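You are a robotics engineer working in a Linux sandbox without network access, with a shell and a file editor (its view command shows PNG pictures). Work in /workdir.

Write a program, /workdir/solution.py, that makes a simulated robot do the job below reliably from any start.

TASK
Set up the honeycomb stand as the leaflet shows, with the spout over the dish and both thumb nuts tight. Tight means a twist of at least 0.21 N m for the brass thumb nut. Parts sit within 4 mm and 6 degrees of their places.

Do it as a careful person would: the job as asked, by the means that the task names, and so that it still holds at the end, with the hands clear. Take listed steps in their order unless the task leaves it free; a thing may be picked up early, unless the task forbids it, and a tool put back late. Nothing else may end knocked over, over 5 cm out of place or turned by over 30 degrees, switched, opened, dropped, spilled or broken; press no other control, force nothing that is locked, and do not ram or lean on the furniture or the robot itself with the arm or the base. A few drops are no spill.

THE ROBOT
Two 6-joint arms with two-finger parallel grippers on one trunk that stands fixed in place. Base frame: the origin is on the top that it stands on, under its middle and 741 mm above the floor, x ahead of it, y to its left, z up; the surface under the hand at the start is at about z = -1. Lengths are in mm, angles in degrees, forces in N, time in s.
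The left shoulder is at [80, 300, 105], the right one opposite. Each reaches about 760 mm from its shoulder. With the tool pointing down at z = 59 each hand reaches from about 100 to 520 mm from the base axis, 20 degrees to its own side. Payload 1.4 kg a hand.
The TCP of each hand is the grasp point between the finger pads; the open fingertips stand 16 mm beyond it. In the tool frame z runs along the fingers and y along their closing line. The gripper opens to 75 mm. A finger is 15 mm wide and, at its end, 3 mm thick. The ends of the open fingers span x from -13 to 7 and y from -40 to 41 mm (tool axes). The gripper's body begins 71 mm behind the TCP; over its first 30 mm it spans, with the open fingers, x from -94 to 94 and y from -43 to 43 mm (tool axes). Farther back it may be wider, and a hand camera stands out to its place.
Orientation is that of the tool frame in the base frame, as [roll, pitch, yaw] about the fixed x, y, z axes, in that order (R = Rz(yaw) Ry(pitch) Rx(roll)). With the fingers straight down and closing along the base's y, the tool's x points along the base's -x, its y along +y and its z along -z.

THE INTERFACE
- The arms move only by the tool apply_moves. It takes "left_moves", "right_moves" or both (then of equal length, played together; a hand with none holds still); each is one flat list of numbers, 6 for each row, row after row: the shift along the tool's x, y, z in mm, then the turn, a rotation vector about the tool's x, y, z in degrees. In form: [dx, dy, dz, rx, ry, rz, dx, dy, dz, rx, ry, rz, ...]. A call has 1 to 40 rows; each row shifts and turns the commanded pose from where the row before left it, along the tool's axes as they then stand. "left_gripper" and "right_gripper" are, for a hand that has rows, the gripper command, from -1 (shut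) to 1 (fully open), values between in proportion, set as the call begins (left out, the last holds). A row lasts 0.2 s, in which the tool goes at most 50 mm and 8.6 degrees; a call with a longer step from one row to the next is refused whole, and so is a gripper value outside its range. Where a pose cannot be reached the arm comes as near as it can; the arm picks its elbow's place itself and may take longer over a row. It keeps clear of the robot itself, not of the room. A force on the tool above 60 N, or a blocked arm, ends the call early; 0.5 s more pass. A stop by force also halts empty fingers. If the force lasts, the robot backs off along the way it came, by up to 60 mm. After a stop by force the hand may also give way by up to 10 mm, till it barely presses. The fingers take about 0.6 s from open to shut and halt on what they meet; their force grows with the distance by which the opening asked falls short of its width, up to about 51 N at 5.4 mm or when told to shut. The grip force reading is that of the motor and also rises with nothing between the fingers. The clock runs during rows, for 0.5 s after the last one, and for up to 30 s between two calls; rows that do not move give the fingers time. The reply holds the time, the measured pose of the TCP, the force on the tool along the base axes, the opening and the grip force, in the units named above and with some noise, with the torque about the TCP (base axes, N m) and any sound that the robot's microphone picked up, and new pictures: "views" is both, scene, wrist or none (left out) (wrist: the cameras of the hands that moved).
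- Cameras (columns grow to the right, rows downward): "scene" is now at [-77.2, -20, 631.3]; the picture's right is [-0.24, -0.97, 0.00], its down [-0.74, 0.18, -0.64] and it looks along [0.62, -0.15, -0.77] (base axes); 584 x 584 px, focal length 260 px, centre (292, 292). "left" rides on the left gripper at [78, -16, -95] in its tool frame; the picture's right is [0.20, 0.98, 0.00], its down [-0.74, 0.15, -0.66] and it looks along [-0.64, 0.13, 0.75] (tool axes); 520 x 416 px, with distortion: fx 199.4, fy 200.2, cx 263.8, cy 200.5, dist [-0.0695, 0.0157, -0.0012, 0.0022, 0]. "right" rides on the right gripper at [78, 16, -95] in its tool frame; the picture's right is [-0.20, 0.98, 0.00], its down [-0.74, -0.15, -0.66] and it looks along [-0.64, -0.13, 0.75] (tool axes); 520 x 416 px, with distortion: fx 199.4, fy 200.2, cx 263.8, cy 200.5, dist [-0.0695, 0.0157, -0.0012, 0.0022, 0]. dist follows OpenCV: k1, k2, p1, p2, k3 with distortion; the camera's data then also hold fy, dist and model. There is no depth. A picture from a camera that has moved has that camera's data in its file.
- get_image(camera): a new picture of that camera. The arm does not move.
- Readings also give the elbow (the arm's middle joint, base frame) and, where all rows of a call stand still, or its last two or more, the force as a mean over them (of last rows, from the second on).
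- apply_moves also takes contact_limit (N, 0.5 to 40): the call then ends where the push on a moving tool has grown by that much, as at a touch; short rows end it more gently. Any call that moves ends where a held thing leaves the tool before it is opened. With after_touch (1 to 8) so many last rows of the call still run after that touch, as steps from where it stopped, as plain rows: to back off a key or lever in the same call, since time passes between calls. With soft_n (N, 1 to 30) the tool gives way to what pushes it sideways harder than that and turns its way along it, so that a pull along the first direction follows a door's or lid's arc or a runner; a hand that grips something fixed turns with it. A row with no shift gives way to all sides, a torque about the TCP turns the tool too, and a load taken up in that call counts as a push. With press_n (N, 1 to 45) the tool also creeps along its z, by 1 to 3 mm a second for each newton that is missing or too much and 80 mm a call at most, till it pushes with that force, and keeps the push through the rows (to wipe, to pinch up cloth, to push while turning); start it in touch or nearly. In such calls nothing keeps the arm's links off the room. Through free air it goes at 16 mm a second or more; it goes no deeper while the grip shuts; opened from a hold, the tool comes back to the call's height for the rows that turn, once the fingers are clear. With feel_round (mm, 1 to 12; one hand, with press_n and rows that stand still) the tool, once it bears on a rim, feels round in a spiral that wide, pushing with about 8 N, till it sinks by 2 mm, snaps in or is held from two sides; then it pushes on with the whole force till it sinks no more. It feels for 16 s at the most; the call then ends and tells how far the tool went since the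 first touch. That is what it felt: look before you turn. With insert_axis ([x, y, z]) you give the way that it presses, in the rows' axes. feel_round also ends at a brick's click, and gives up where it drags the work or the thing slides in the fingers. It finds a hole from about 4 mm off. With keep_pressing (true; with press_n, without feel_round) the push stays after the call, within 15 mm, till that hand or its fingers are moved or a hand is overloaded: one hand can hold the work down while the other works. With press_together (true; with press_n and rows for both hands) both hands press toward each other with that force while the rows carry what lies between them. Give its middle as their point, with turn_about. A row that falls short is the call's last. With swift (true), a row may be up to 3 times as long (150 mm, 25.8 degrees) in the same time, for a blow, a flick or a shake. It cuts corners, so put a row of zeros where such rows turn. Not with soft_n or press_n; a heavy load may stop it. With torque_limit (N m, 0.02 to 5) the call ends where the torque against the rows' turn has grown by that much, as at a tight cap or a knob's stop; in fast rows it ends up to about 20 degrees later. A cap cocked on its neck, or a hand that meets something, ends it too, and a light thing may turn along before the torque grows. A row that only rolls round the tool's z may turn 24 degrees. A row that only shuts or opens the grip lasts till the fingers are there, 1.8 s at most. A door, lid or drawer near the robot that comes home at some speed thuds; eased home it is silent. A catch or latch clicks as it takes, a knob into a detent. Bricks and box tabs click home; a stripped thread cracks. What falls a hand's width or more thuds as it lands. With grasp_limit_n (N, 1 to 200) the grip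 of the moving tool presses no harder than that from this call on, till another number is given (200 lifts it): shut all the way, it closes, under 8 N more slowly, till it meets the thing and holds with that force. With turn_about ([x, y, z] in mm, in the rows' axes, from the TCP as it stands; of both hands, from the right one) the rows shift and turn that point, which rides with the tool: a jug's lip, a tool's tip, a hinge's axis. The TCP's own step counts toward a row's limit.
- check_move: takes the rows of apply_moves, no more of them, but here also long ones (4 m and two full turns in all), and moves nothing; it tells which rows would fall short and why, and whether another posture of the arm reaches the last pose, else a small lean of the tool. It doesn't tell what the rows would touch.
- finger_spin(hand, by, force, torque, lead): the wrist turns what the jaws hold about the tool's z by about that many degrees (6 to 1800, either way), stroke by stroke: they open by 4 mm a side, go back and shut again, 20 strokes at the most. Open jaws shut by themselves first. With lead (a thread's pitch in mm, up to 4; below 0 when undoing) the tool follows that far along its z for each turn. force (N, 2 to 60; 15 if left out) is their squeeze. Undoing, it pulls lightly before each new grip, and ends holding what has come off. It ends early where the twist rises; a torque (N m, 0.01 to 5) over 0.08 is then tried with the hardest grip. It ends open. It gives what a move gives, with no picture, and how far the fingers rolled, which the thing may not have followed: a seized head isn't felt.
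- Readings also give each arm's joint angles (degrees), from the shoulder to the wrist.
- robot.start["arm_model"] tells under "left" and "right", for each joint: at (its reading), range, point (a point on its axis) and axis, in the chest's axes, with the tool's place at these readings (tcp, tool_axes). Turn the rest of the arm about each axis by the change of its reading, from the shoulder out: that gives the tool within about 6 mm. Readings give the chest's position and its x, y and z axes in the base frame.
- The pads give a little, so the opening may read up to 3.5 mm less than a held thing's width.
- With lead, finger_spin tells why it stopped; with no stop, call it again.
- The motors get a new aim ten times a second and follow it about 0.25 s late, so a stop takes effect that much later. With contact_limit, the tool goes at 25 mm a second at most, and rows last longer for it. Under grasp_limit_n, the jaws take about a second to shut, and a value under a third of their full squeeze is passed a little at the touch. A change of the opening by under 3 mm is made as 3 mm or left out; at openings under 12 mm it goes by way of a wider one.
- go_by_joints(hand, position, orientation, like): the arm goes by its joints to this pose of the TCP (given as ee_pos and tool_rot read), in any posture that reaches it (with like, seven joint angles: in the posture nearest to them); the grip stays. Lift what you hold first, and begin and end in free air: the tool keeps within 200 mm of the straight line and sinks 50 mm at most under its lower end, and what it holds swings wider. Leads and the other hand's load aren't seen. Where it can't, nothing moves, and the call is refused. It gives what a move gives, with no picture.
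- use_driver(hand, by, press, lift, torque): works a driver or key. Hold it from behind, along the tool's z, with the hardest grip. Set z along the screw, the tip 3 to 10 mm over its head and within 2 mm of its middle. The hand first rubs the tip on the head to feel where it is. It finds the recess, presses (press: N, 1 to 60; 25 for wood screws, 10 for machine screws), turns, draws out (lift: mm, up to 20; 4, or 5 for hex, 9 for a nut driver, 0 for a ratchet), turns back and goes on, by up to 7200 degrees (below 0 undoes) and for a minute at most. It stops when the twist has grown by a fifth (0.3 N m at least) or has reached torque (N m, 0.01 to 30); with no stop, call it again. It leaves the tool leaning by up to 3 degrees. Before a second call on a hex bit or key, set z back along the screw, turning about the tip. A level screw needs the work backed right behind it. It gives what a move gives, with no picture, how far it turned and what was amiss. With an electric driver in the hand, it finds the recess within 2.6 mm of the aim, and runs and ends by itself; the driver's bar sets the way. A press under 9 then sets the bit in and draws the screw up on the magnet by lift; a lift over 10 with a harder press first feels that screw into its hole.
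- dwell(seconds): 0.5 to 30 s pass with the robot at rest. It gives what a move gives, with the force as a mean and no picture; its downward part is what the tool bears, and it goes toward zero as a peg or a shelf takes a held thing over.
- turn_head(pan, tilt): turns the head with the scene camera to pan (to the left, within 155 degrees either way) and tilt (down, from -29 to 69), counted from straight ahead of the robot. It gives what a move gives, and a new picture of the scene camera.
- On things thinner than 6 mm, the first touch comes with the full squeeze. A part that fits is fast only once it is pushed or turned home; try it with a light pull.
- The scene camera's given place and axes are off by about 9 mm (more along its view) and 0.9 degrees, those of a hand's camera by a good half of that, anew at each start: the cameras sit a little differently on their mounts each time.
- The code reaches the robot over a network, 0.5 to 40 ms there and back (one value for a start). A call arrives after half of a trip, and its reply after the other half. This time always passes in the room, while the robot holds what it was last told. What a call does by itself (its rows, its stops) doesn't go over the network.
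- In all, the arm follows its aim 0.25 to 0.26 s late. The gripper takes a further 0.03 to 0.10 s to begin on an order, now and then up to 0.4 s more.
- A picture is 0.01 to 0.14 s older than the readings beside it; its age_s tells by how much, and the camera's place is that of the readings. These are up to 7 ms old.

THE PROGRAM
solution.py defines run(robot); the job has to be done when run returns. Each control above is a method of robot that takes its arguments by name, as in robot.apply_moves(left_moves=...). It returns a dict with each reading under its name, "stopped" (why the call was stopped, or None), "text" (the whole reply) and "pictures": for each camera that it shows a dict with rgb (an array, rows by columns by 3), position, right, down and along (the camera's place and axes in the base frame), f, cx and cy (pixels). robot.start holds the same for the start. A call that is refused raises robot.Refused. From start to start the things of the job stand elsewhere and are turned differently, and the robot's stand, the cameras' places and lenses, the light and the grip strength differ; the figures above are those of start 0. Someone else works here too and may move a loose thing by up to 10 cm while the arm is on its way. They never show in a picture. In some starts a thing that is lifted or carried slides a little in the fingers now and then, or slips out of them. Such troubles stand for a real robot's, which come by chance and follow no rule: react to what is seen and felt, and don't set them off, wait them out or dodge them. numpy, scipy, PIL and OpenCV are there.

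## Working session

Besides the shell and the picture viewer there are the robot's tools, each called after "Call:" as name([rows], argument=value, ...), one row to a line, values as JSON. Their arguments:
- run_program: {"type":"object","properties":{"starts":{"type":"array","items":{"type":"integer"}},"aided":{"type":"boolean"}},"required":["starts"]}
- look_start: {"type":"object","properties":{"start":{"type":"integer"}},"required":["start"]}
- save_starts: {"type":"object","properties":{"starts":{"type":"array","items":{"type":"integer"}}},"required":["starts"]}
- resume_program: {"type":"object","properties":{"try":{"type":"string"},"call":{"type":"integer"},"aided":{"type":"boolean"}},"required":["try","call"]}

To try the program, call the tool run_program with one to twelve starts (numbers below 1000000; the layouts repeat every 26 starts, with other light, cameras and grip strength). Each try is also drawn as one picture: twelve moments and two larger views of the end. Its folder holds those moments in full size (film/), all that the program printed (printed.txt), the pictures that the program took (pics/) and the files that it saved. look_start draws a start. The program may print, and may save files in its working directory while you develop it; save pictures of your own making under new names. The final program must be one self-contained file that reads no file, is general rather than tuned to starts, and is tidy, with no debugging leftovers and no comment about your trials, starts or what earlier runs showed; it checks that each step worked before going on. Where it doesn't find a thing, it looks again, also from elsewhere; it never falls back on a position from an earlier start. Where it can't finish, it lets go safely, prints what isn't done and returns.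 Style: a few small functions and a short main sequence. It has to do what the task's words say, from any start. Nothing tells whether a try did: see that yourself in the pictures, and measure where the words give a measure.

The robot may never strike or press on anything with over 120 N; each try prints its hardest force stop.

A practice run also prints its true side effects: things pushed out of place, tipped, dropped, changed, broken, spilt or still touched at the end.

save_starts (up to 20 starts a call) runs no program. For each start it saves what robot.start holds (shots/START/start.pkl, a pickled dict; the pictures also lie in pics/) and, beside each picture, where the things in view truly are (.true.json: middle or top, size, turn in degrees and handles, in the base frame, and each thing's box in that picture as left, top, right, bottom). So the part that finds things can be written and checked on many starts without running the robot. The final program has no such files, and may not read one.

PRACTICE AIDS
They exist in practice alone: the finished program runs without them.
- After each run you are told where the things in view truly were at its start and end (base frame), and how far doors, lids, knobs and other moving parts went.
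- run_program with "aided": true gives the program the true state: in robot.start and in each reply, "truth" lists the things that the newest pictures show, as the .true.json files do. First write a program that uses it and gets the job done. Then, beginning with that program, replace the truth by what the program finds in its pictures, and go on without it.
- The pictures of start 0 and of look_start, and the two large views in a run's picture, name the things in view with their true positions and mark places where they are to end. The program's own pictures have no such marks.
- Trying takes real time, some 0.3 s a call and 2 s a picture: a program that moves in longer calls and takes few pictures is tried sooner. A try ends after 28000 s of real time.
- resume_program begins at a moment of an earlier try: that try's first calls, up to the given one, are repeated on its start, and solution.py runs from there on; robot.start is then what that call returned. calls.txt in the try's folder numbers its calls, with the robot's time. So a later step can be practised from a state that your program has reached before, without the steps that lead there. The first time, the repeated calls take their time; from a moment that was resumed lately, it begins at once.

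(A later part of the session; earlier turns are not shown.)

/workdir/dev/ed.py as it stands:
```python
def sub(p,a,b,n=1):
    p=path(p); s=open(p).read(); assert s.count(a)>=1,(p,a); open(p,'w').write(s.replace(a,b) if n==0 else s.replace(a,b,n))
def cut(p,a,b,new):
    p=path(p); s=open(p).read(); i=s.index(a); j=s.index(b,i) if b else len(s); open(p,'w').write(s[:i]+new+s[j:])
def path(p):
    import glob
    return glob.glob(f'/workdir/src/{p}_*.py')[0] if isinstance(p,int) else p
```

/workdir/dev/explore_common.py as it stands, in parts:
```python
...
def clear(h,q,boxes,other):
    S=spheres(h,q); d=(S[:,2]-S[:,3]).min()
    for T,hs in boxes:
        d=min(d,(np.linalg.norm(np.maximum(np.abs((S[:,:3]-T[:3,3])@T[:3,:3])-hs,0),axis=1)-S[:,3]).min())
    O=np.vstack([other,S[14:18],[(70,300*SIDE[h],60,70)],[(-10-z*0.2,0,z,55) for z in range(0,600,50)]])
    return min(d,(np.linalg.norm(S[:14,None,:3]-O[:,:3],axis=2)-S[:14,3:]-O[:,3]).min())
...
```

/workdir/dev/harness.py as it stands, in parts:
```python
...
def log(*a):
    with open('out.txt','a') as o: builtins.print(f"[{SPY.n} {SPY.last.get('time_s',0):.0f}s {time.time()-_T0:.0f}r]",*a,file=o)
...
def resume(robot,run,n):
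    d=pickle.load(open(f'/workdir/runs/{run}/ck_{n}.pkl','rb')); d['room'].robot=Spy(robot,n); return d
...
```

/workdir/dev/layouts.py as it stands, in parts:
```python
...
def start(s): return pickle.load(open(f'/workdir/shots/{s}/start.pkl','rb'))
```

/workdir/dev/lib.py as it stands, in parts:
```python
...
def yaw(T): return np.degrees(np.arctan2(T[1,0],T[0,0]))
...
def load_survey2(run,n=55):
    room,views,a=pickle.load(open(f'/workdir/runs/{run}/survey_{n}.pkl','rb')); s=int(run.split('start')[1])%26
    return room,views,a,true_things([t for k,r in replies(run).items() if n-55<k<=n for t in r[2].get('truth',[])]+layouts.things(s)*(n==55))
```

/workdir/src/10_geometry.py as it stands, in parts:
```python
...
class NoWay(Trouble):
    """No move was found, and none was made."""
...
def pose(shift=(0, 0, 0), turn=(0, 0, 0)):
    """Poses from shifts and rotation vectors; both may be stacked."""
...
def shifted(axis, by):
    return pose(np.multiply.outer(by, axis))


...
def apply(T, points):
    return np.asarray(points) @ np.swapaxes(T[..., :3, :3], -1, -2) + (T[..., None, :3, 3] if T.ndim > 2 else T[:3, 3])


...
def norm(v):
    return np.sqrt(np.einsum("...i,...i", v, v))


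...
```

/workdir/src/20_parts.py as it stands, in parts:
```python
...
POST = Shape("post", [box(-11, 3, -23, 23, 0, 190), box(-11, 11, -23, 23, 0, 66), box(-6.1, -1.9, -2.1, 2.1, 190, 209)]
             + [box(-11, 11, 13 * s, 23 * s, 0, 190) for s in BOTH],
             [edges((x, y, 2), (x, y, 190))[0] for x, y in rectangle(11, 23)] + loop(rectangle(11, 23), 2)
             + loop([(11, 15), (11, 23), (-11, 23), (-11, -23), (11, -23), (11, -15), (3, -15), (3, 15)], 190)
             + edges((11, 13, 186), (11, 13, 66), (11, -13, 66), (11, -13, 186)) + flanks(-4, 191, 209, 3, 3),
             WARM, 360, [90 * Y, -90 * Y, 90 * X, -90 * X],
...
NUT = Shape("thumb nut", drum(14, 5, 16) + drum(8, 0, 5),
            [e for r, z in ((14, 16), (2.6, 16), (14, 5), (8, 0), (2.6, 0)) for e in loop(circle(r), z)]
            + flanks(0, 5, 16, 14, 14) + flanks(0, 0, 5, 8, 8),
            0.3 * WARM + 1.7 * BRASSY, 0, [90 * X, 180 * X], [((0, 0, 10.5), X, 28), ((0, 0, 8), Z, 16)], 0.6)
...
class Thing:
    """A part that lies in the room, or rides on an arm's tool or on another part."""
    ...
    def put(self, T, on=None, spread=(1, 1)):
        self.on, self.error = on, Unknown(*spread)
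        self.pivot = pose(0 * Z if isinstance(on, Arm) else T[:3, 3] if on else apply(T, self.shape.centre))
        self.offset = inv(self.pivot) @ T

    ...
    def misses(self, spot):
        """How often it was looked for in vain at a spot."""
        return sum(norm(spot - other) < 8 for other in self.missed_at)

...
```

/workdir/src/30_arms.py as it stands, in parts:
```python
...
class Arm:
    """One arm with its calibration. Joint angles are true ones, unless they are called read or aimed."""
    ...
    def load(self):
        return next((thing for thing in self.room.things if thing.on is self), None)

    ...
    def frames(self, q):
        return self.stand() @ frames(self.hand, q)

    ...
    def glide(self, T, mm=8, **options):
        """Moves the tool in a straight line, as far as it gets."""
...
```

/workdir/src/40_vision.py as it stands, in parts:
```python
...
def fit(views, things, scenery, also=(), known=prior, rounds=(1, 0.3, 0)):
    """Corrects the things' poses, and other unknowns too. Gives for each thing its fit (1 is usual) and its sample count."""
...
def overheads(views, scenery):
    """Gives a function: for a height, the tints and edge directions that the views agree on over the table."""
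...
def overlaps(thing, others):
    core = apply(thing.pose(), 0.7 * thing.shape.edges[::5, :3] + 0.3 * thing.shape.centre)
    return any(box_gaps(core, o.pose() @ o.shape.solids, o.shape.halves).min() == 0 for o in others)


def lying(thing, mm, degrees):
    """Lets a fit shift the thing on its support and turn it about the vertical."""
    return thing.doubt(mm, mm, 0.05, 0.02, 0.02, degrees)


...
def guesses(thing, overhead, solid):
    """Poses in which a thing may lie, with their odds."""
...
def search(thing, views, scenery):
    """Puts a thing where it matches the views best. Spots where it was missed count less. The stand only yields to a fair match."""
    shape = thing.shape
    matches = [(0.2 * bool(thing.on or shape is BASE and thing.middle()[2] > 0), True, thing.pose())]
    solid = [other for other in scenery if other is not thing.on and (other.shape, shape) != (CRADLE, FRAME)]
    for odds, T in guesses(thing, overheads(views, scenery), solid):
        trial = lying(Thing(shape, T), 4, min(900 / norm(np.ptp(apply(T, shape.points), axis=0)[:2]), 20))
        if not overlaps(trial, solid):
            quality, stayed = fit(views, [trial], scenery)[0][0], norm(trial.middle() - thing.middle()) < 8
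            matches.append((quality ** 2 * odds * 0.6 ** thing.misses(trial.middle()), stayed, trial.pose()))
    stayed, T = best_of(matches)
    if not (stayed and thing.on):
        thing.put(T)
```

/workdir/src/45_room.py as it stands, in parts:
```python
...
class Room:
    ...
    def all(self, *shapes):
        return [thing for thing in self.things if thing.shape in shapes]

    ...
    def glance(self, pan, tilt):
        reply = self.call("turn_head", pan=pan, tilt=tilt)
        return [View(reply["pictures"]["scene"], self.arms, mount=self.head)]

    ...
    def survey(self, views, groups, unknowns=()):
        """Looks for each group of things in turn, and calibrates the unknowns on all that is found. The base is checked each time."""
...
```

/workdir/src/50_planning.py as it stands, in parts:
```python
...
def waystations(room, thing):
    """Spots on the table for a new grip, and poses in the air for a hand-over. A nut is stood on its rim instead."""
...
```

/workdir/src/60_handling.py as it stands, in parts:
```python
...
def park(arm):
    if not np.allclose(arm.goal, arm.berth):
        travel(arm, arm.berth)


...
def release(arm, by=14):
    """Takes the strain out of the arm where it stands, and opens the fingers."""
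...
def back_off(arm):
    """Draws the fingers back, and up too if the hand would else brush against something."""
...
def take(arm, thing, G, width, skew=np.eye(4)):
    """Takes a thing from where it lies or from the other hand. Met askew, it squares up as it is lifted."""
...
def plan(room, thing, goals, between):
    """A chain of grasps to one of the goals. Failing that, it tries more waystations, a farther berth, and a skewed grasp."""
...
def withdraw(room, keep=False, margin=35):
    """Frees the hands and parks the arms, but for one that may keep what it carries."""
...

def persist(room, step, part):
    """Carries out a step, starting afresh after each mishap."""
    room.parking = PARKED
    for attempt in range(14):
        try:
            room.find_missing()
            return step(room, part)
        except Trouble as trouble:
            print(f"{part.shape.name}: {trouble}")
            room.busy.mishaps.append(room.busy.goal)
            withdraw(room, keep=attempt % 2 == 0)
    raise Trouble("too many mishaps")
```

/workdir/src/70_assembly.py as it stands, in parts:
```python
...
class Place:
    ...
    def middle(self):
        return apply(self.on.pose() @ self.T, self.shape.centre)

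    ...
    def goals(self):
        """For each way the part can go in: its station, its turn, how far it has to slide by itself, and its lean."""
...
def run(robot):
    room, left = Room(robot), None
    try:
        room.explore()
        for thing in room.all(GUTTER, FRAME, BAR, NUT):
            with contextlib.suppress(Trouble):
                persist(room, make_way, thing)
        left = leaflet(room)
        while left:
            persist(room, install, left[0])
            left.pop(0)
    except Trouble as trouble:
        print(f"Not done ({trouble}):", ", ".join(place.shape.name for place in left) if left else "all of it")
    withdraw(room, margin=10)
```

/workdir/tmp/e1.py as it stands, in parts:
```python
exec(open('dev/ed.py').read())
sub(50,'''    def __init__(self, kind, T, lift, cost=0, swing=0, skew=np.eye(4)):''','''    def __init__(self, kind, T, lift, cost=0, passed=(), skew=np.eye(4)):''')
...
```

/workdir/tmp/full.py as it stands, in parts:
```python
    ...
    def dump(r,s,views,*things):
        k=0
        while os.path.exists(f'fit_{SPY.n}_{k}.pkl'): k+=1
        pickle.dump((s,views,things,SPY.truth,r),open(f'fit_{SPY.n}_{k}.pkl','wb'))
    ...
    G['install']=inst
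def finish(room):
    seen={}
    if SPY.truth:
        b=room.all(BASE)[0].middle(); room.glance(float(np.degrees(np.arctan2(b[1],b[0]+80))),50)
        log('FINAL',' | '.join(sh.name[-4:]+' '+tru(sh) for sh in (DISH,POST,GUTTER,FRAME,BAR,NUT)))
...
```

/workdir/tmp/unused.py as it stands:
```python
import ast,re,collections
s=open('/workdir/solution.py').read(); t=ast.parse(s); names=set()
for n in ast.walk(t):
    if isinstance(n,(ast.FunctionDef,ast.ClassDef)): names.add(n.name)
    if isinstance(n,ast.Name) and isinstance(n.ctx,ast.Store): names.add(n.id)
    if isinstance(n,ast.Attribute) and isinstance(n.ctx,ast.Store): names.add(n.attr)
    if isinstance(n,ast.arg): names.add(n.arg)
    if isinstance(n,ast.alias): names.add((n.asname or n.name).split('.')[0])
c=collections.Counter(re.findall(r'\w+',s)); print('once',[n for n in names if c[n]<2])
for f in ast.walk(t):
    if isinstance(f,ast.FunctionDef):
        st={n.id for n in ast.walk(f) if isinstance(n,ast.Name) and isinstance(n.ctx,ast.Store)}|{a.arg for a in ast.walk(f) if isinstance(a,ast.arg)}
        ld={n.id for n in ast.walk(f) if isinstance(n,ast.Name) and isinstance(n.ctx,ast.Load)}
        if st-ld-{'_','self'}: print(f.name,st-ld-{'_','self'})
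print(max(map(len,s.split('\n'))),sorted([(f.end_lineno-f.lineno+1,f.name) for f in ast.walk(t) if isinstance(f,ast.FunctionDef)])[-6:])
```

```bash
cd /workdir && cat > tmp/dup.py <<'E'
exec(open('/workdir/dev/lib.py').read())
room,views,a,tr=load_survey2('060_start424')
print([(t.middle().round(),round(yaw(t.pose()))) for t in tr if t.shape is POST])
os_=search
def search(thing,views,scenery):
    if thing.shape is not POST: return os_(thing,views,scenery)
    if not any(t.shape is POST for t in scenery): pickle.dump((room,views,scenery),open('tmp/dup.pkl','wb'))
    shape=POST
    for odds,T in guesses(thing,overheads(views,scenery),scenery):
        trial = lying(Thing(shape, T), 4, min(900 / norm(np.ptp(apply(T, shape.points), axis=0)[:2]), 20)); m=trial.middle()
        if not overlaps(trial,scenery):
            q,c=fit(views,[trial],scenery)
            if q[0]>0.3 or norm(m[:2]-(471,311))<40: print(m.round(),round(yaw(T)),'->',trial.middle().round(),round(yaw(trial.pose())),round(float(odds),2),q,c,overlaps(trial,scenery))
    os_(thing,views,scenery); print('==',thing.middle(),yaw(thing.pose()))
t=time.time(); room.survey(views,*a); print(time.time()-t,[(t.middle(),yaw(t.pose()),t.missing) for t in room.all(POST)])
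E
python tmp/dup.py; grep -n "def box_gaps" -A10 src/10_geometry.py
```

```text
[(array([193., 445., 104.]), 124), (array([469., 311., 105.]), -169)]
[468. 308. 104.] -168 -> [473. 311. 104.] -170 1.16 [0.56] [1341] False
[468. 308. 104.] 0 -> [472. 311. 105.] 9 1.12 [0.57] [991] False
[196. 444. 104.] 120 -> [194. 444. 104.] 124 1.07 [0.76] [615] False
[200. 436. 104.] -48 -> [194. 444. 104.] -56 1.02 [0.59] [711] False
[460. 288. 104.] 120 -> [462. 286. 104.] 126 0.99 [0.22] [1144] False
[452. 288. 104.] -48 -> [452. 295. 105.] -32 0.97 [0.24] [1090] False
[204. 424. 105.] 168 -> [200. 435. 104.] 158 0.96 [0.35] [631] False
[188. 460. 105.] 168 -> [198. 444. 104.] 125 0.96 [0.61] [593] False
[200. 448. 104.] 0 -> [195. 444. 104.] -10 0.94 [0.32] [682] False
[192. 468. 104.] -144 -> [189. 466. 104.] -171 0.94 [0.35] [525] False
[468. 308. 104.] -120 -> [468. 309. 104.] -129 0.94 [0.38] [1329] False
[468. 304. 104.] 48 -> [471. 310. 105.] 57 0.93 [0.38] [1074] False
[192. 432. 104.] -96 -> [195. 434. 104.] -100 0.92 [0.33] [734] False
[460. 316. 105.] 144 -> [466. 310. 104.] 147 0.92 [0.35] [1254] False
== [193.96 444.37 104.47] 123.54896828333075
[468. 308. 104.] -168 -> [473. 311. 104.] -170 1.16 [0.56] [1341] False
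[468. 308. 104.] 0 -> [472. 311. 105.] 9 1.12 [0.57] [991] False
[460. 288. 104.] 120 -> [462. 286. 104.] 125 1.0 [0.22] [1143] False
[452. 288. 104.] -48 -> [452. 294. 105.] -18 0.97 [0.24] [1085] False
[204. 416. 105.] 168 -> [199. 427. 105.] 158 0.96 [0.32] [563] True
[468. 308. 104.] -120 -> [468. 309. 104.] -130 0.94 [0.38] [1329] False
[200. 424. 104.] 120 -> [194. 444. 104.] 123 0.93 [0.75] [613] True
[468. 304. 104.] 48 -> [471. 311. 105.] 57 0.93 [0.39] [1064] False
[460. 316. 105.] 144 -> [467. 310. 105.] 149 0.92 [0.34] [1282] False
== [194.22 444.26 104.47] 122.66643522257057
72.35504627227783 [(array([193.97, 444.85, 104.47]), np.float64(123.73620781486308), np.False_), (array([193.97, 444.83, 104.46]), np.float64(123.7397581104862), np.False_)]
90:def box_gaps(points, solids, halves):
91-    """Distance from each point to the nearest solid."""
92-    return norm(np.maximum(np.abs(apply(inv(solids), points)) - halves[:, None], 0)).min(0)
93-
94-
95-def line(A, B, mm, degrees=4):
96-    """Poses from just after A to B in even steps."""
97-    d = twist(inv(A) @ B)
98-    n = int(max(norm(d[:3]) / mm, norm(d[3:]) / degrees)) + 1
99-    share = np.arange(1, n + 1)[:, None] / n
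100-    return A @ pose(share * d[:3], share * d[3:])
```

```bash
cd /workdir && cat > tmp/e7.py <<'E'
exec(open('dev/ed.py').read())
sub(40,'''            matches.append((quality ** 2 * odds * 0.6 ** thing.misses(trial.middle()), stayed, trial.pose()))
''','''            if not overlaps(trial, [twin for twin in solid if twin.shape is shape]):
                matches.append((quality ** 2 * odds * 0.6 ** thing.misses(trial.middle()), stayed, trial.pose()))
''')
sub(60,'''def persist(room, step, part):''','''def lower(arm):
    """Lowers the load straight down, and lets go of it once something bears it."""
    while apply(arm.load.pose(), arm.load.shape.points)[:, 2].min() > -25:
        goal = shifted(Z, -8) @ arm.frames(arm.goal)[6]
        arm.glide(goal, 3)
        if (arm.pose() - goal)[2, 3] > 14:
            release(arm)
            return back_off(arm)


def finish(room):
    """Leaves the hands empty and clear. A load that cannot be carried to a free spot is set down where it is."""
    withdraw(room, margin=10)
    for arm in room.arms:
        if arm.load:
            with contextlib.suppress(Trouble):
                lower(arm)
            withdraw(room, margin=10)
        if arm.load:
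            print(f"Not done: there is nowhere to put down the {arm.load.shape.name}")


def persist(room, step, part):''')
sub(70,'''    withdraw(room, margin=10)''','''    finish(room)''')
E
python tmp/e7.py && tail -18 src/70_assembly.py && cat > tmp/dup2.py <<'E'
exec(open('/workdir/dev/lib.py').read())
room,views,a,tr=load_survey2('060_start424')
room.survey(views,*a); print([(t.middle(),yaw(t.pose()),t.missing) for t in room.all(POST,NUT)])
E
python tmp/dup2.py; cat dev/res.sh dev/mk.sh; sed -n 1,200p dev/harness.py | grep -n "def resume" -A14
```

```text
        tighten(room, place)
    inspect(room, place)


def run(robot):
    room, left = Room(robot), None
    try:
        room.explore()
        for thing in room.all(GUTTER, FRAME, BAR, NUT):
            with contextlib.suppress(Trouble):
                persist(room, make_way, thing)
        left = leaflet(room)
        while left:
            persist(room, install, left[0])
            left.pop(0)
    except Trouble as trouble:
        print(f"Not done ({trouble}):", ", ".join(place.shape.name for place in left) if left else "all of it")
    finish(room)
[(array([ 170.77, -146.34,    8.04]), np.float64(-0.8397207398390141), np.False_), (array([ 529.64, -347.43,    7.99]), np.float64(0.29618412105227077), np.False_), (array([194.27, 444.43, 104.47]), np.float64(123.86350413130202), np.False_), (array([471.75, 310.86, 104.49]), np.float64(11.255780772426826), np.False_)]
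#!/bin/bash
# dev/res.sh RUN call steps | dev/res.sh (no resume)
cd /workdir; if [ -z "$1" ]; then R="None,9"; else R="('$1',$2),${3:-9}"; fi
sed -i "s|^RESUME,STEPS=.*|RESUME,STEPS=$R|" tmp/full.py; dev/mk.sh tmp/full.py
#!/bin/bash
# dev/mk.sh exp.py : src + harness + experiment -> solution.py
cd /workdir; python3 - "$@" <<'P'
import glob,sys
files=sorted(glob.glob('src/[0-9]*.py'))+(['dev/harness.py']+sys.argv[1:] if sys.argv[1:] else [])
open('solution.py','w').write('\n\n'.join(open(f).read().strip()+'\n' for f in files))
P
python3 -m py_compile solution.py && wc -l solution.py
34:def resume(robot,run,n):
35-    d=pickle.load(open(f'/workdir/runs/{run}/ck_{n}.pkl','rb')); d['room'].robot=Spy(robot,n); return d
36-def spy_fits():
37-    old=Room.refit
38-    def refit(s,views,*things,**kw):
39-        k=0
40-        while os.path.exists(f'fit_{SPY.n}_{k}.pkl'): k+=1
41-        with open(f'fit_{SPY.n}_{k}.pkl','wb') as o:
42-            r=old(s,views,*things,**kw); pickle.dump((s,views,things,SPY.truth,r),o)
43-        return r
44-    Room.refit=refit
45-def truth(*names):
46-    b=[t for t in SPY.truth if 'stand base' in t['name']]
47-    B=inv(pose(b[0]['centre'][:2]+[b[0]['foot_top_z'][0]],b[0]['yaw']*Z)) if b else np.eye(4)
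48-    return [(t['name'][-6:],apply(B,t['centre']).round(1).tolist(),round(t['foot_top_z'][0]+B[2,3]),(t['yaw']-(b[0]['yaw'] if b else 0)+180)%360-180,t['tilt']) for t in SPY.truth if any(t['name'].endswith(n) for n in names)]
```

```bash
cd /workdir && cat > tmp/lw.py <<'E'
def run(robot):
    try:
        d=resume(robot,'060_start424',87); room=d['room']; place=d['left'][0]
        a,b=room.all(POST); b.put(pose((471.75,310.86,0),11*Z)); place.thing=a
        bring_=None
        chain=plan(room,a,list(place.goals()),waystations(room,a)); start,arm,G,width=chain[0]
        park(arm.other); take(arm,a,G,width,start.skew)
        with contextlib.suppress(Trouble): arm.glide(shifted(Z,40)@arm.pose(),5)
        log('up',a.middle())
        def nobring(*x): raise NoWay('forced')
        globals()['bring']=nobring
        og=Arm.glide
        def g(s,T,*x,**k): og(s,T,*x,**k); log('glide',round(T[2,3],1),round(s.pose()[2,3],1),a.middle().round(1),SPY.last[s.hand+'_force'])
        Arm.glide=g
        finish(room); log('end',[bool(x.load) for x in room.arms],a.middle()); room.glance(60,55)
    except Exception: log(traceback.format_exc())
E
dev/mk.sh tmp/lw.py
```

```text
1977 solution.py
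```

Call:
resume_program(try="060_start424", call=87, aided=true)

```text
start 424: the program ran to its end; ended at 360 s after 64 calls; force stops 0; side effects: none; picture: runs/061_start424/film.png
truly, at the start (base frame, mm): honeycomb stand base middle [294.0, 35.0, 8.0], turned 10.0 degrees; grooved post middle [193.0, 445.0, 95.0], turned 124.0 degrees; grooved post middle [469.0, 311.0, 95.0], turned -169.0 degrees; honey dish middle [212.0, -231.0, 8.0], turned 88.0 degrees; honey gutter middle [425.0, -267.0, 2.0], turned -95.0 degrees; honeycomb frame middle [355.0, 269.0, 47.0], turned -75.0 degrees; top bar middle [317.0, -207.0, -3.0], turned -81.0 degrees; brass thumb nut middle [170.0, -144.0, -1.0], turned -77.0 degrees; brass thumb nut middle [527.0, -344.0, -1.0], turned 111.0 degrees; comb holder middle [355.0, 269.0, 2.0], turned -75.0 degrees; post holder middle [224.0, 317.0, 5.0], turned -85.0 degrees; honeycomb stand leaflet middle [584.0, 38.0, 124.0], turned -86.0 degrees
truly, at the end (base frame, mm): honeycomb stand base middle [294.0, 35.0, 8.0], turned 10.0 degrees; grooved post middle [231.0, 650.0, 2.0], turned -44.0 degrees; grooved post middle [469.0, 311.0, 95.0], turned -169.0 degrees; honey dish middle [301.0, -6.0, 35.0], turned 53.0 degrees; honey gutter middle [425.0, -267.0, 2.0], turned -95.0 degrees; honeycomb frame middle [355.0, 269.0, 47.0], turned -75.0 degrees; top bar middle [317.0, -207.0, -3.0], turned -81.0 degrees; brass thumb nut middle [170.0, -144.0, -1.0], turned -77.0 degrees
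```

```bash
cd /workdir && cat runs/061*/out.txt | cut -c1-160; dev/mk.sh; python tmp/unused.py
```

```text
[99 289s 184r] up [207.94 449.9  155.67]
[102 301s 199r] glide 325.3 325.5 [226.7 654.8 326.6] [0.8, 2.8, 2.5]
[103 302s 200r] glide 317.3 317.1 [227.1 654.5 318.2] [0.8, 1.5, 0.2]
[104 304s 202r] glide 309.3 308.9 [227.2 655.  309.9] [0.1, 1.0, 0.3]
[105 305s 203r] glide 301.3 300.7 [227.1 655.4 301.6] [1.0, 0.9, -0.9]
[106 306s 204r] glide 293.3 292.6 [227.1 655.1 293.7] [1.5, 1.4, 1.4]
[107 307s 205r] glide 285.3 285.4 [227.4 655.7 286.5] [0.2, 0.9, -0.2]
[108 308s 206r] glide 277.3 277.0 [227.3 655.  278.1] [-0.4, 1.6, -0.3]
[109 309s 207r] glide 269.3 269.7 [226.9 654.9 270.8] [1.7, 1.4, 1.9]
[110 310s 208r] glide 261.3 261.0 [226.8 654.5 262. ] [0.2, 0.0, -0.3]
[111 312s 209r] glide 253.3 254.1 [227.2 655.2 255.2] [0.2, 0.7, -0.5]
[112 313s 211r] glide 245.3 246.0 [227.2 655.  247.1] [0.0, 1.3, 0.5]
[113 314s 212r] glide 237.3 237.0 [227.4 655.8 238.1] [-0.3, 1.5, -1.0]
[114 315s 213r] glide 229.3 229.5 [227.1 655.3 230.6] [0.5, 0.4, -0.6]
[115 316s 214r] glide 221.3 221.0 [227.3 655.6 222. ] [0.6, 1.0, 0.4]
[116 317s 215r] glide 213.3 213.6 [227.3 655.5 214.6] [-0.6, 0.2, -0.6]
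[117 318s 216r] glide 205.3 206.0 [227.3 655.2 207. ] [0.6, 0.9, -1.2]
[118 319s 217r] glide 197.3 198.1 [227.3 654.7 199.1] [0.3, 0.4, -0.5]
[119 320s 218r] glide 189.3 188.7 [227.5 655.4 189.7] [0.1, 0.7, -1.9]
[120 322s 219r] glide 181.3 180.2 [227.3 655.8 181.2] [-0.4, 0.6, -1.6]
[121 323s 220r] glide 173.3 173.8 [226.9 655.4 174.8] [1.9, 2.2, -0.1]
[122 324s 222r] glide 165.3 165.1 [227.  654.7 166.1] [0.3, 1.6, -1.0]
[123 325s 223r] glide 157.3 157.6 [226.9 654.3 158.7] [0.6, 0.3, -0.4]
[124 326s 224r] glide 149.3 151.1 [226.3 655.2 152.2] [0.3, 0.8, 0.8]
[125 327s 225r] glide 141.3 143.9 [226.5 655.4 145.1] [0.1, 0.5, -0.6]
[126 328s 226r] glide 133.3 137.2 [226.4 655.2 138.4] [-0.4, 0.0, -0.5]
[127 329s 227r] glide 125.3 129.1 [226.9 655.8 130.3] [0.3, 1.1, -0.1]
[128 331s 228r] glide 117.3 120.7 [227.  655.9 121.9] [-0.9, -0.8, -0.6]
[129 332s 229r] glide 109.3 113.5 [227.2 656.3 114.7] [0.5, 1.9, 0.2]
[130 333s 230r] glide 101.3 105.3 [227.1 655.6 106.5] [-0.7, 0.1, -1.6]
[131 334s 232r] glide 93.3 96.7 [227.4 655.8  97.9] [0.4, -0.6, -0.1]
[132 335s 233r] glide 85.3 88.5 [227.4 655.4  89.7] [0.5, 0.0, -1.1]
[133 336s 234r] glide 77.3 81.2 [227.3 655.4  82.4] [-0.2, 0.3, -0.5]
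[134 337s 235r] glide 69.3 73.1 [227.3 655.6  74.3] [-1.0, -0.6, 0.3]
[135 338s 236r] glide 61.3 65.5 [227.1 655.4  66.7] [0.2, -0.4, -1.0]
[136 340s 237r] glide 53.3 57.3 [227.2 655.4  58.5] [0.1, -0.3, -0.5]
[137 341s 238r] glide 45.3 49.8 [227.3 655.7  51. ] [-0.8, -0.9, -0.5]
[138 342s 239r] glide 37.3 40.9 [227.5 655.7  42.1] [-0.9, -1.1, -0.4]
[139 343s 240r] glide 29.3 33.6 [227.4 655.6  34.8] [-0.2, 0.5, -0.2]
[140 344s 241r] glide 21.3 25.1 [227.3 655.6  26.3] [-0.1, -0.4, 0.0]
[141 345s 242r] glide 13.3 16.9 [227.  656.   18.1] [0.1, -0.4, -1.0]
[142 346s 243r] glide 5.3 15.3 [226.5 656.5  16.5] [-2.1, -6.5, 10.1]
[143 347s 245r] glide -2.7 14.6 [225.9 656.4  15.9] [-2.9, -11.0, 15.1]
[150 358s 251r] end [False, False] [225.68 656.67  17.12]
1908 solution.py
once []
141 [(24, 'bring'), (26, 'candidates'), (29, 'overheads'), (30, 'chain'), (34, 'tighten'), (42, 'route')]
```

```bash
cd /workdir && cp solution.py bak/final_17.py && cp -r src bak/src_17 && diff bak/final_16.py solution.py | wc -l && grep -n "pickle\|open(\|SPY\|log(" solution.py
```

```text
32
676:        score = np.log(fit + 0.15).sum(1) + steps @ g - 0.5 * (steps @ H * steps).sum(1)
805:            warm, light = np.clip(2 * np.log(rgb[..., 0] / rgb[..., 2]) - 0.25, 0, 1), np.log(rgb.mean(2))
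807:                               np.clip(np.log(rgb) @ (-1.5, 3, -1.5) - 0.2, 0, 1) * warm])
```

Call:
run_program(starts=[440,441,443,444,445,446,447,448,450,453,458,463])

```text
start 440: the program ran to its end; ended at 1895 s after 811 calls; force stops 0; side effects: none; picture: runs/062_start440/film.png
truly, at the start (base frame, mm): honeycomb stand base middle [473.0, 82.0, 11.0], turned -145.0 degrees; grooved post middle [449.0, 426.0, 99.0], turned -174.0 degrees; grooved post middle [650.0, 73.0, 99.0], turned 122.0 degrees; honey dish middle [90.0, -54.0, 11.0], turned -161.0 degrees; honey gutter middle [268.0, -212.0, 5.0], turned 61.0 degrees; honeycomb frame middle [741.0, 260.0, 50.0], turned -144.0 degrees; top bar middle [200.0, -92.0, 0.0], turned -146.0 degrees; brass thumb nut middle [326.0, 213.0, 2.0], turned -41.0 degrees; brass thumb nut middle [150.0, 206.0, 2.0], turned 94.0 degrees; post holder middle [629.0, 344.0, 8.0], turned 40.0 degrees; honeycomb stand leaflet middle [664.0, -84.0, 127.0], turned -139.0 degrees; egg pan leaflet middle [735.0, -304.0, 127.0], turned 40.0 degrees; comb holder middle [741.0, 260.0, 5.0], turned -144.0 degrees; slotted bridge middle [666.0, -578.0, -1.0], turned 40.0 degrees
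truly, at the end (base frame, mm): honeycomb stand base middle [473.0, 82.0, 11.0], turned -145.0 degrees; grooved post middle [580.0, 123.0, 108.0], turned -145.0 degrees; grooved post middle [400.0, -6.0, 108.0], turned 35.0 degrees; honey dish middle [449.0, 116.0, 38.0], turned -56.0 degrees; honey gutter middle [478.0, 75.0, 80.0], turned -144.0 degrees; honeycomb frame middle [490.0, 59.0, 141.0], turned 36.0 degrees; top bar middle [491.0, 58.0, 199.0], turned 35.0 degrees; brass thumb nut middle [583.0, 125.0, 213.0], turned -16.0 degrees; brass thumb nut middle [397.0, -8.0, 213.0], turned -51.0 degrees
gutter: the gutter is not where it was
thumb nut: tight at 0.43 N m
thumb nut: tight at 0.39 N m

start 441: the program ran to its end; ended at 2015 s after 784 calls; force stops 0; side effects: none; picture: runs/062_start441/film.png
truly, at the start (base frame, mm): honeycomb stand base middle [267.0, 146.0, 11.0], turned 175.0 degrees; grooved post middle [355.0, 312.0, 98.0], turned -97.0 degrees; grooved post middle [532.0, 443.0, 98.0], turned 2.0 degrees; honey dish middle [184.0, -86.0, 11.0], turned -125.0 degrees; honey gutter middle [440.0, -50.0, 5.0], turned -1.0 degrees; honeycomb frame middle [451.0, 437.0, 50.0], turned -86.0 degrees; top bar middle [453.0, -271.0, 0.0], turned -21.0 degrees; brass thumb nut middle [475.0, 188.0, 2.0], turned 128.0 degrees; brass thumb nut middle [245.0, -165.0, 2.0], turned -119.0 degrees; comb holder middle [451.0, 437.0, 5.0], turned -86.0 degrees; post holder middle [329.0, 470.0, 8.0], turned -90.0 degrees; honeycomb stand leaflet middle [681.0, 179.0, 126.0], turned -91.0 degrees
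truly, at the end (base frame, mm): honeycomb stand base middle [267.0, 146.0, 11.0], turned 175.0 degrees; grooved post middle [155.0, 126.0, 107.0], turned -5.0 degrees; grooved post middle [374.0, 107.0, 107.0], turned 174.0 degrees; honey dish middle [271.0, 188.0, 38.0], turned 78.0 degrees; honey gutter middle [266.0, 138.0, 79.0], turned 175.0 degrees; honeycomb frame middle [264.0, 117.0, 140.0], turned 175.0 degrees; top bar middle [264.0, 117.0, 198.0], turned -5.0 degrees; brass thumb nut middle [378.0, 107.0, 212.0], turned 146.0 degrees; brass thumb nut middle [151.0, 127.0, 212.0], turned -172.0 degrees; post holder middle [329.0, 470.0, 8.0], turned -90.0 degrees
gutter: the gutter is not where it was
thumb nut: tight at 0.42 N m
thumb nut: tight at 0.38 N m

start 443: the program ran to its end; ended at 1732 s after 702 calls; force stops 0; side effects: none; picture: runs/062_start443/film.png
truly, at the start (base frame, mm): honeycomb stand base middle [355.0, -239.0, 12.0], turned -85.0 degrees; grooved post middle [121.0, 6.0, 100.0], turned -154.0 degrees; grooved post middle [190.0, -175.0, 100.0], turned -99.0 degrees; honey dish middle [261.0, -511.0, 13.0], turned -178.0 degrees; honey gutter middle [506.0, -560.0, 6.0], turned -84.0 degrees; honeycomb frame middle [414.0, 82.0, 51.0], turned -74.0 degrees; top bar middle [387.0, -534.0, 1.0], turned -74.0 degrees; brass thumb nut middle [482.0, -178.0, 3.0], turned 24.0 degrees; brass thumb nut middle [189.0, -621.0, 3.0], turned 109.0 degrees; comb holder middle [414.0, 82.0, 6.0], turned -74.0 degrees; honeycomb stand leaflet middle [648.0, -292.0, 128.0], turned -83.0 degrees; post holder middle [282.0, 34.0, 9.0], turned -84.0 degrees
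truly, at the end (base frame, mm): honeycomb stand base middle [355.0, -239.0, 12.0], turned -85.0 degrees; grooved post middle [374.0, -127.0, 109.0], turned -86.0 degrees; grooved post middle [392.0, -346.0, 109.0], turned 94.0 degrees; honey dish middle [314.0, -241.0, 40.0], turned -120.0 degrees; honey gutter middle [362.0, -238.0, 81.0], turned -85.0 degrees; honeycomb frame middle [383.0, -236.0, 142.0], turned -85.0 degrees; top bar middle [383.0, -235.0, 200.0], turned 95.0 degrees; brass thumb nut middle [374.0, -123.0, 214.0], turned -57.0 degrees; brass thumb nut middle [393.0, -350.0, 214.0], turned 60.0 degrees
thumb nut: tight at 0.37 N m
thumb nut: tight at 0.39 N m

start 444: the program ran to its end; ended at 1822 s after 712 calls; force stops 0; side effects: none; picture: runs/062_start444/film.png
truly, at the start (base frame, mm): honeycomb stand base middle [263.0, 57.0, 9.0], turned -91.0 degrees; grooved post middle [132.0, 361.0, 96.0], turned 80.0 degrees; grooved post middle [81.0, 124.0, 96.0], turned 64.0 degrees; honey dish middle [31.0, -125.0, 9.0], turned -134.0 degrees; honey gutter middle [492.0, -333.0, 3.0], turned 51.0 degrees; honeycomb frame middle [403.0, 386.0, 48.0], turned -94.0 degrees; top bar middle [224.0, -261.0, -2.0], turned -103.0 degrees; brass thumb nut middle [434.0, 72.0, 0.0], turned 28.0 degrees; brass thumb nut middle [438.0, -35.0, 0.0], turned -175.0 degrees; comb holder middle [403.0, 386.0, 3.0], turned -94.0 degrees; post holder middle [235.0, 352.0, 6.0], turned -89.0 degrees; honeycomb stand leaflet middle [579.0, 70.0, 124.0], turned -86.0 degrees
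truly, at the end (base frame, mm): honeycomb stand base middle [263.0, 58.0, 9.0], turned -91.0 degrees; grooved post middle [295.0, 167.0, 105.0], turned -92.0 degrees; grooved post middle [290.0, -53.0, 105.0], turned 88.0 degrees; honey dish middle [222.0, 60.0, 36.0], turned -2.0 degrees; honey gutter middle [271.0, 57.0, 78.0], turned -91.0 degrees; honeycomb frame middle [292.0, 57.0, 139.0], turned 89.0 degrees; top bar middle [292.0, 58.0, 197.0], turned -91.0 degrees; brass thumb nut middle [295.0, 170.0, 211.0], turned 58.0 degrees; brass thumb nut middle [289.0, -57.0, 211.0], turned 97.0 degrees; post holder middle [235.0, 352.0, 6.0], turned -89.0 degrees
thumb nut: tight at 0.43 N m
thumb nut: tight at 0.40 N m

start 445: the program ran to its end; ended at 2040 s after 789 calls; force stops 0; side effects: none; picture: runs/062_start445/film.png
truly, at the start (base frame, mm): honeycomb stand base middle [307.0, -211.0, 13.0], turned -100.0 degrees; grooved post middle [151.0, 37.0, 100.0], turned 2.0 degrees; grooved post middle [119.0, -25.0, 100.0], turned 2.0 degrees; honey dish middle [222.0, -515.0, 13.0], turned 128.0 degrees; honey gutter middle [440.0, -524.0, 7.0], turned -104.0 degrees; honeycomb frame middle [412.0, 122.0, 52.0], turned -101.0 degrees; top bar middle [317.0, -606.0, 2.0], turned -96.0 degrees; brass thumb nut middle [166.0, -93.0, 4.0], turned 161.0 degrees; brass thumb nut middle [300.0, -419.0, 4.0], turned 140.0 degrees; comb holder middle [412.0, 122.0, 7.0], turned -101.0 degrees; post holder middle [291.0, 96.0, 10.0], turned -90.0 degrees; honeycomb stand leaflet middle [628.0, -156.0, 128.0], turned -89.0 degrees
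truly, at the end (base frame, mm): honeycomb stand base middle [307.0, -211.0, 13.0], turned -100.0 degrees; grooved post middle [355.0, -108.0, 109.0], turned -100.0 degrees; grooved post middle [317.0, -324.0, 109.0], turned 79.0 degrees; honey dish middle [266.0, -204.0, 40.0], turned -6.0 degrees; honey gutter middle [315.0, -212.0, 81.0], turned -100.0 degrees; honeycomb frame middle [336.0, -216.0, 143.0], turned -100.0 degrees; top bar middle [336.0, -215.0, 200.0], turned 80.0 degrees; brass thumb nut middle [356.0, -104.0, 214.0], turned 152.0 degrees; brass thumb nut middle [316.0, -328.0, 214.0], turned 57.0 degrees
dish: the dish is not where it was
dish: it slid in the fingers
thumb nut: tight at 0.40 N m
thumb nut: tight at 0.40 N m

start 446: the program ran to its end; ended at 1858 s after 730 calls; force stops 0; side effects: none; picture: runs/062_start446/film.png
truly, at the start (base frame, mm): honeycomb stand base middle [310.0, 244.0, 12.0], turned 169.0 degrees; grooved post middle [142.0, 604.0, 100.0], turned -105.0 degrees; grooved post middle [105.0, 482.0, 100.0], turned -16.0 degrees; honey dish middle [39.0, 106.0, 13.0], turned -122.0 degrees; honey gutter middle [508.0, -142.0, 6.0], turned 71.0 degrees; honeycomb frame middle [435.0, 516.0, 51.0], turned -83.0 degrees; top bar middle [246.0, -117.0, 1.0], turned 50.0 degrees; brass thumb nut middle [200.0, 65.0, 3.0], turned -47.0 degrees; brass thumb nut middle [338.0, 51.0, 3.0], turned -172.0 degrees; honeycomb stand leaflet middle [605.0, 253.0, 128.0], turned -95.0 degrees; comb holder middle [435.0, 516.0, 6.0], turned -83.0 degrees; post holder middle [282.0, 512.0, 9.0], turned -93.0 degrees
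truly, at the end (base frame, mm): honeycomb stand base middle [310.0, 244.0, 12.0], turned 168.0 degrees; grooved post middle [412.0, 194.0, 109.0], turned 167.0 degrees; grooved post middle [196.0, 238.0, 109.0], turned -12.0 degrees; honey dish middle [318.0, 284.0, 40.0], turned -110.0 degrees; honey gutter middle [307.0, 236.0, 81.0], turned 169.0 degrees; honeycomb frame middle [303.0, 217.0, 142.0], turned 169.0 degrees; top bar middle [303.0, 216.0, 200.0], turned 169.0 degrees; brass thumb nut middle [192.0, 239.0, 214.0], turned -98.0 degrees; brass thumb nut middle [416.0, 193.0, 214.0], turned 170.0 degrees; post holder middle [282.0, 512.0, 9.0], turned -93.0 degrees; comb holder middle [434.0, 516.0, 6.0], turned -83.0 degrees
thumb nut: tight at 0.41 N m
thumb nut: tight at 0.37 N m

start 447: the program ran to its end; ended at 1918 s after 760 calls; force stops 0; side effects: none; picture: runs/062_start447/film.png
truly, at the start (base frame, mm): honeycomb stand base middle [319.0, -240.0, 15.0], turned 13.0 degrees; grooved post middle [92.0, -31.0, 103.0], turned -72.0 degrees; grooved post middle [206.0, 24.0, 103.0], turned 140.0 degrees; honey dish middle [187.0, -638.0, 15.0], turned -50.0 degrees; honey gutter middle [422.0, -507.0, 9.0], turned -100.0 degrees; honeycomb frame middle [454.0, 8.0, 54.0], turned -102.0 degrees; top bar middle [318.0, -594.0, 4.0], turned -91.0 degrees; brass thumb nut middle [191.0, -482.0, 6.0], turned 127.0 degrees; post holder middle [316.0, 104.0, 12.0], turned -96.0 degrees; honeycomb stand leaflet middle [630.0, -222.0, 131.0], turned -96.0 degrees; comb holder middle [454.0, 8.0, 9.0], turned -102.0 degrees
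truly, at the end (base frame, mm): honeycomb stand base middle [319.0, -240.0, 15.0], turned 13.0 degrees; grooved post middle [205.0, -236.0, 112.0], turned 12.0 degrees; grooved post middle [420.0, -187.0, 112.0], turned -167.0 degrees; honey gutter middle [317.0, -232.0, 84.0], turned 13.0 degrees; honeycomb frame middle [312.0, -211.0, 145.0], turned -167.0 degrees; top bar middle [313.0, -211.0, 203.0], turned 13.0 degrees; brass thumb nut middle [202.0, -237.0, 217.0], turned 107.0 degrees; brass thumb nut middle [424.0, -186.0, 217.0], turned 176.0 degrees
gutter: stopped in row 7 (right hand): the held thing left the tool; the commanded pose is now the measured one
thumb nut: tight at 0.41 N m
thumb nut: tight at 0.36 N m

start 448: the program ran to its end; ended at 2408 s after 961 calls; force stops 0; side effects: none; picture: runs/062_start448/film.png
truly, at the start (base frame, mm): honeycomb stand base middle [367.0, 262.0, 8.0], turned -97.0 degrees; grooved post middle [369.0, 529.0, 95.0], turned 44.0 degrees; grooved post middle [281.0, 662.0, 95.0], turned -79.0 degrees; honey dish middle [207.0, -104.0, 8.0], turned -93.0 degrees; honey gutter middle [500.0, -158.0, 2.0], turned 103.0 degrees; honeycomb frame middle [498.0, 550.0, 47.0], turned -91.0 degrees; top bar middle [199.0, 47.0, -3.0], turned -180.0 degrees; brass thumb nut middle [233.0, 239.0, -1.0], turned -115.0 degrees; brass thumb nut middle [360.0, -231.0, -1.0], turned 132.0 degrees; honeycomb stand leaflet middle [642.0, 196.0, 123.0], turned -91.0 degrees; comb holder middle [498.0, 550.0, 2.0], turned -91.0 degrees; post holder middle [254.0, 571.0, 5.0], turned -91.0 degrees
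truly, at the end (base frame, mm): honeycomb stand base middle [367.0, 262.0, 8.0], turned -97.0 degrees; grooved post middle [382.0, 149.0, 104.0], turned 83.0 degrees; grooved post middle [410.0, 367.0, 104.0], turned -98.0 degrees; honey dish middle [327.0, 268.0, 35.0], turned 118.0 degrees; honey gutter middle [376.0, 261.0, 77.0], turned -97.0 degrees; honeycomb frame middle [396.0, 258.0, 138.0], turned -98.0 degrees; top bar middle [396.0, 257.0, 196.0], turned -98.0 degrees; brass thumb nut middle [381.0, 145.0, 210.0], turned 135.0 degrees; brass thumb nut middle [410.0, 371.0, 210.0], turned -86.0 degrees; comb holder middle [497.0, 550.0, 2.0], turned -91.0 degrees
comb frame: the comb frame is not where it was
thumb nut: tight at 0.41 N m
thumb nut: the thumb nut is not where it was
thumb nut: tight at 0.40 N m

start 450: the program ran to its end; ended at 1806 s after 741 calls; force stops 0; side effects: none; picture: runs/062_start450/film.png
truly, at the start (base frame, mm): honeycomb stand base middle [294.0, 35.0, 8.0], turned 10.0 degrees; grooved post middle [193.0, 445.0, 95.0], turned 124.0 degrees; grooved post middle [468.0, 310.0, 95.0], turned -170.0 degrees; honey dish middle [212.0, -231.0, 8.0], turned 88.0 degrees; honey gutter middle [425.0, -267.0, 2.0], turned -95.0 degrees; honeycomb frame middle [355.0, 269.0, 47.0], turned -75.0 degrees; top bar middle [317.0, -207.0, -3.0], turned -81.0 degrees; brass thumb nut middle [170.0, -144.0, -1.0], turned -77.0 degrees; brass thumb nut middle [527.0, -344.0, -1.0], turned 111.0 degrees; comb holder middle [355.0, 269.0, 2.0], turned -75.0 degrees; post holder middle [224.0, 317.0, 5.0], turned -85.0 degrees; honeycomb stand leaflet middle [584.0, 38.0, 124.0], turned -86.0 degrees
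truly, at the end (base frame, mm): honeycomb stand base middle [294.0, 35.0, 8.0], turned 10.0 degrees; grooved post middle [181.0, 44.0, 104.0], turned 9.0 degrees; grooved post middle [396.0, 83.0, 104.0], turned -170.0 degrees; honey dish middle [300.0, -6.0, 35.0], turned -118.0 degrees; honey gutter middle [292.0, 43.0, 77.0], turned 11.0 degrees; honeycomb frame middle [289.0, 63.0, 138.0], turned 10.0 degrees; top bar middle [289.0, 62.0, 196.0], turned -170.0 degrees; brass thumb nut middle [400.0, 84.0, 210.0], turned 15.0 degrees; brass thumb nut middle [177.0, 43.0, 210.0], turned 103.0 degrees
gutter: it does not sit right
thumb nut: tight at 0.42 N m
thumb nut: tight at 0.40 N m

start 453: the program ran to its end; ended at 2168 s after 864 calls; force stops 0; side effects: none; picture: runs/062_start453/film.png
truly, at the start (base frame, mm): honeycomb stand base middle [389.0, -26.0, 8.0], turned 85.0 degrees; grooved post middle [203.0, 22.0, 96.0], turned -122.0 degrees; grooved post middle [381.0, 255.0, 96.0], turned 31.0 degrees; honey dish middle [239.0, -139.0, 8.0], turned 147.0 degrees; honey gutter middle [455.0, -319.0, 2.0], turned -86.0 degrees; honeycomb frame middle [469.0, 316.0, 47.0], turned -86.0 degrees; top bar middle [280.0, -368.0, -3.0], turned -102.0 degrees; brass thumb nut middle [581.0, -386.0, -1.0], turned 143.0 degrees; brass thumb nut middle [123.0, -194.0, -1.0], turned 122.0 degrees; post holder middle [293.0, 270.0, 5.0], turned -89.0 degrees; comb holder middle [469.0, 316.0, 2.0], turned -86.0 degrees; honeycomb stand leaflet middle [621.0, -69.0, 124.0], turned -91.0 degrees
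truly, at the end (base frame, mm): honeycomb stand base middle [385.0, -27.0, 8.0], turned 87.0 degrees; grooved post middle [350.0, -135.0, 105.0], turned 86.0 degrees; grooved post middle [363.0, 84.0, 105.0], turned -94.0 degrees; honey gutter middle [377.0, -26.0, 77.0], turned 87.0 degrees; honeycomb frame middle [356.0, -26.0, 138.0], turned -94.0 degrees; top bar middle [356.0, -26.0, 196.0], turned 87.0 degrees; brass thumb nut middle [363.0, 87.0, 210.0], turned -113.0 degrees; brass thumb nut middle [350.0, -138.0, 210.0], turned -145.0 degrees
post: it slid in the fingers
post: it slid in the fingers
thumb nut: tight at 0.40 N m
thumb nut: the thumb nut is not where it was
thumb nut: tight at 0.42 N m

start 458: the program ran to its end; ended at 1736 s after 719 calls; force stops 0; side effects: none; picture: runs/062_start458/film.png
truly, at the start (base frame, mm): honeycomb stand base middle [395.0, 205.0, 17.0], turned -78.0 degrees; grooved post middle [558.0, 480.0, 104.0], turned -162.0 degrees; grooved post middle [234.0, 187.0, 104.0], turned 89.0 degrees; honey dish middle [273.0, -111.0, 17.0], turned 87.0 degrees; honey gutter middle [485.0, -233.0, 11.0], turned -112.0 degrees; honeycomb frame middle [459.0, 510.0, 56.0], turned -90.0 degrees; top bar middle [357.0, -119.0, 6.0], turned -96.0 degrees; brass thumb nut middle [131.0, 52.0, 8.0], turned -69.0 degrees; brass thumb nut middle [244.0, -11.0, 8.0], turned -55.0 degrees; post holder middle [307.0, 495.0, 14.0], turned -92.0 degrees; comb holder middle [459.0, 510.0, 11.0], turned -90.0 degrees; honeycomb stand leaflet middle [632.0, 189.0, 132.0], turned -93.0 degrees
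truly, at the end (base frame, mm): honeycomb stand base middle [395.0, 205.0, 17.0], turned -78.0 degrees; grooved post middle [401.0, 318.0, 113.0], turned -79.0 degrees; grooved post middle [446.0, 104.0, 113.0], turned 101.0 degrees; honey dish middle [355.0, 195.0, 44.0], turned 100.0 degrees; honey gutter middle [403.0, 206.0, 85.0], turned -78.0 degrees; honeycomb frame middle [424.0, 211.0, 146.0], turned 102.0 degrees; top bar middle [423.0, 211.0, 205.0], turned -77.0 degrees; brass thumb nut middle [400.0, 322.0, 219.0], turned -48.0 degrees; brass thumb nut middle [447.0, 100.0, 218.0], turned -115.0 degrees; post holder middle [307.0, 495.0, 14.0], turned -92.0 degrees; comb holder middle [459.0, 510.0, 11.0], turned -90.0 degrees
post: no free path
thumb nut: tight at 0.42 N m
thumb nut: tight at 0.43 N m

start 463: the program ran to its end; ended at 2990 s after 1128 calls; force stops 0; side effects: none; picture: runs/062_start463/film.png
truly, at the start (base frame, mm): honeycomb stand base middle [291.0, -58.0, 12.0], turned 9.0 degrees; grooved post middle [182.0, 121.0, 100.0], turned 19.0 degrees; grooved post middle [222.0, 358.0, 100.0], turned -51.0 degrees; honey dish middle [285.0, -362.0, 12.0], turned 21.0 degrees; honey gutter middle [509.0, -430.0, 6.0], turned -79.0 degrees; honeycomb frame middle [505.0, 201.0, 51.0], turned -101.0 degrees; top bar middle [390.0, -370.0, 1.0], turned -85.0 degrees; brass thumb nut middle [144.0, -283.0, 3.0], turned -162.0 degrees; brass thumb nut middle [134.0, -202.0, 3.0], turned 34.0 degrees; post holder middle [353.0, 258.0, 9.0], turned -94.0 degrees; comb holder middle [505.0, 201.0, 6.0], turned -101.0 degrees; honeycomb stand leaflet middle [665.0, -44.0, 128.0], turned -96.0 degrees
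truly, at the end (base frame, mm): honeycomb stand base middle [291.0, -58.0, 12.0], turned 9.0 degrees; grooved post middle [395.0, -12.0, 109.0], turned -172.0 degrees; grooved post middle [178.0, -46.0, 109.0], turned 8.0 degrees; honey dish middle [298.0, -97.0, 39.0], turned 70.0 degrees; honey gutter middle [289.0, -49.0, 81.0], turned 9.0 degrees; honeycomb frame middle [286.0, -28.0, 142.0], turned -171.0 degrees; top bar middle [288.0, -29.0, 200.0], turned 9.0 degrees; brass thumb nut middle [399.0, -12.0, 214.0], turned 69.0 degrees; brass thumb nut middle [174.0, -46.0, 214.0], turned 82.0 degrees
post: stopped in row 31 (left hand): the held thing left the tool; the commanded pose is now the measured one
thumb nut: stopped in row 8 (right hand): the held thing left the tool; the commanded pose is now the measured one
thumb nut: stopped in row 15 (right hand): the held thing left the tool; the commanded pose is now the measured one
thumb nut: stopped in row 10 (right hand): the held thing left the tool; the commanded pose is now the measured one
thumb nut: stopped in row 12 (left hand): the held thing left the tool; the commanded pose is now the measured one
thumb nut: tight at 0.40 N m
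thumb nut: tight at 0.42 N m
```

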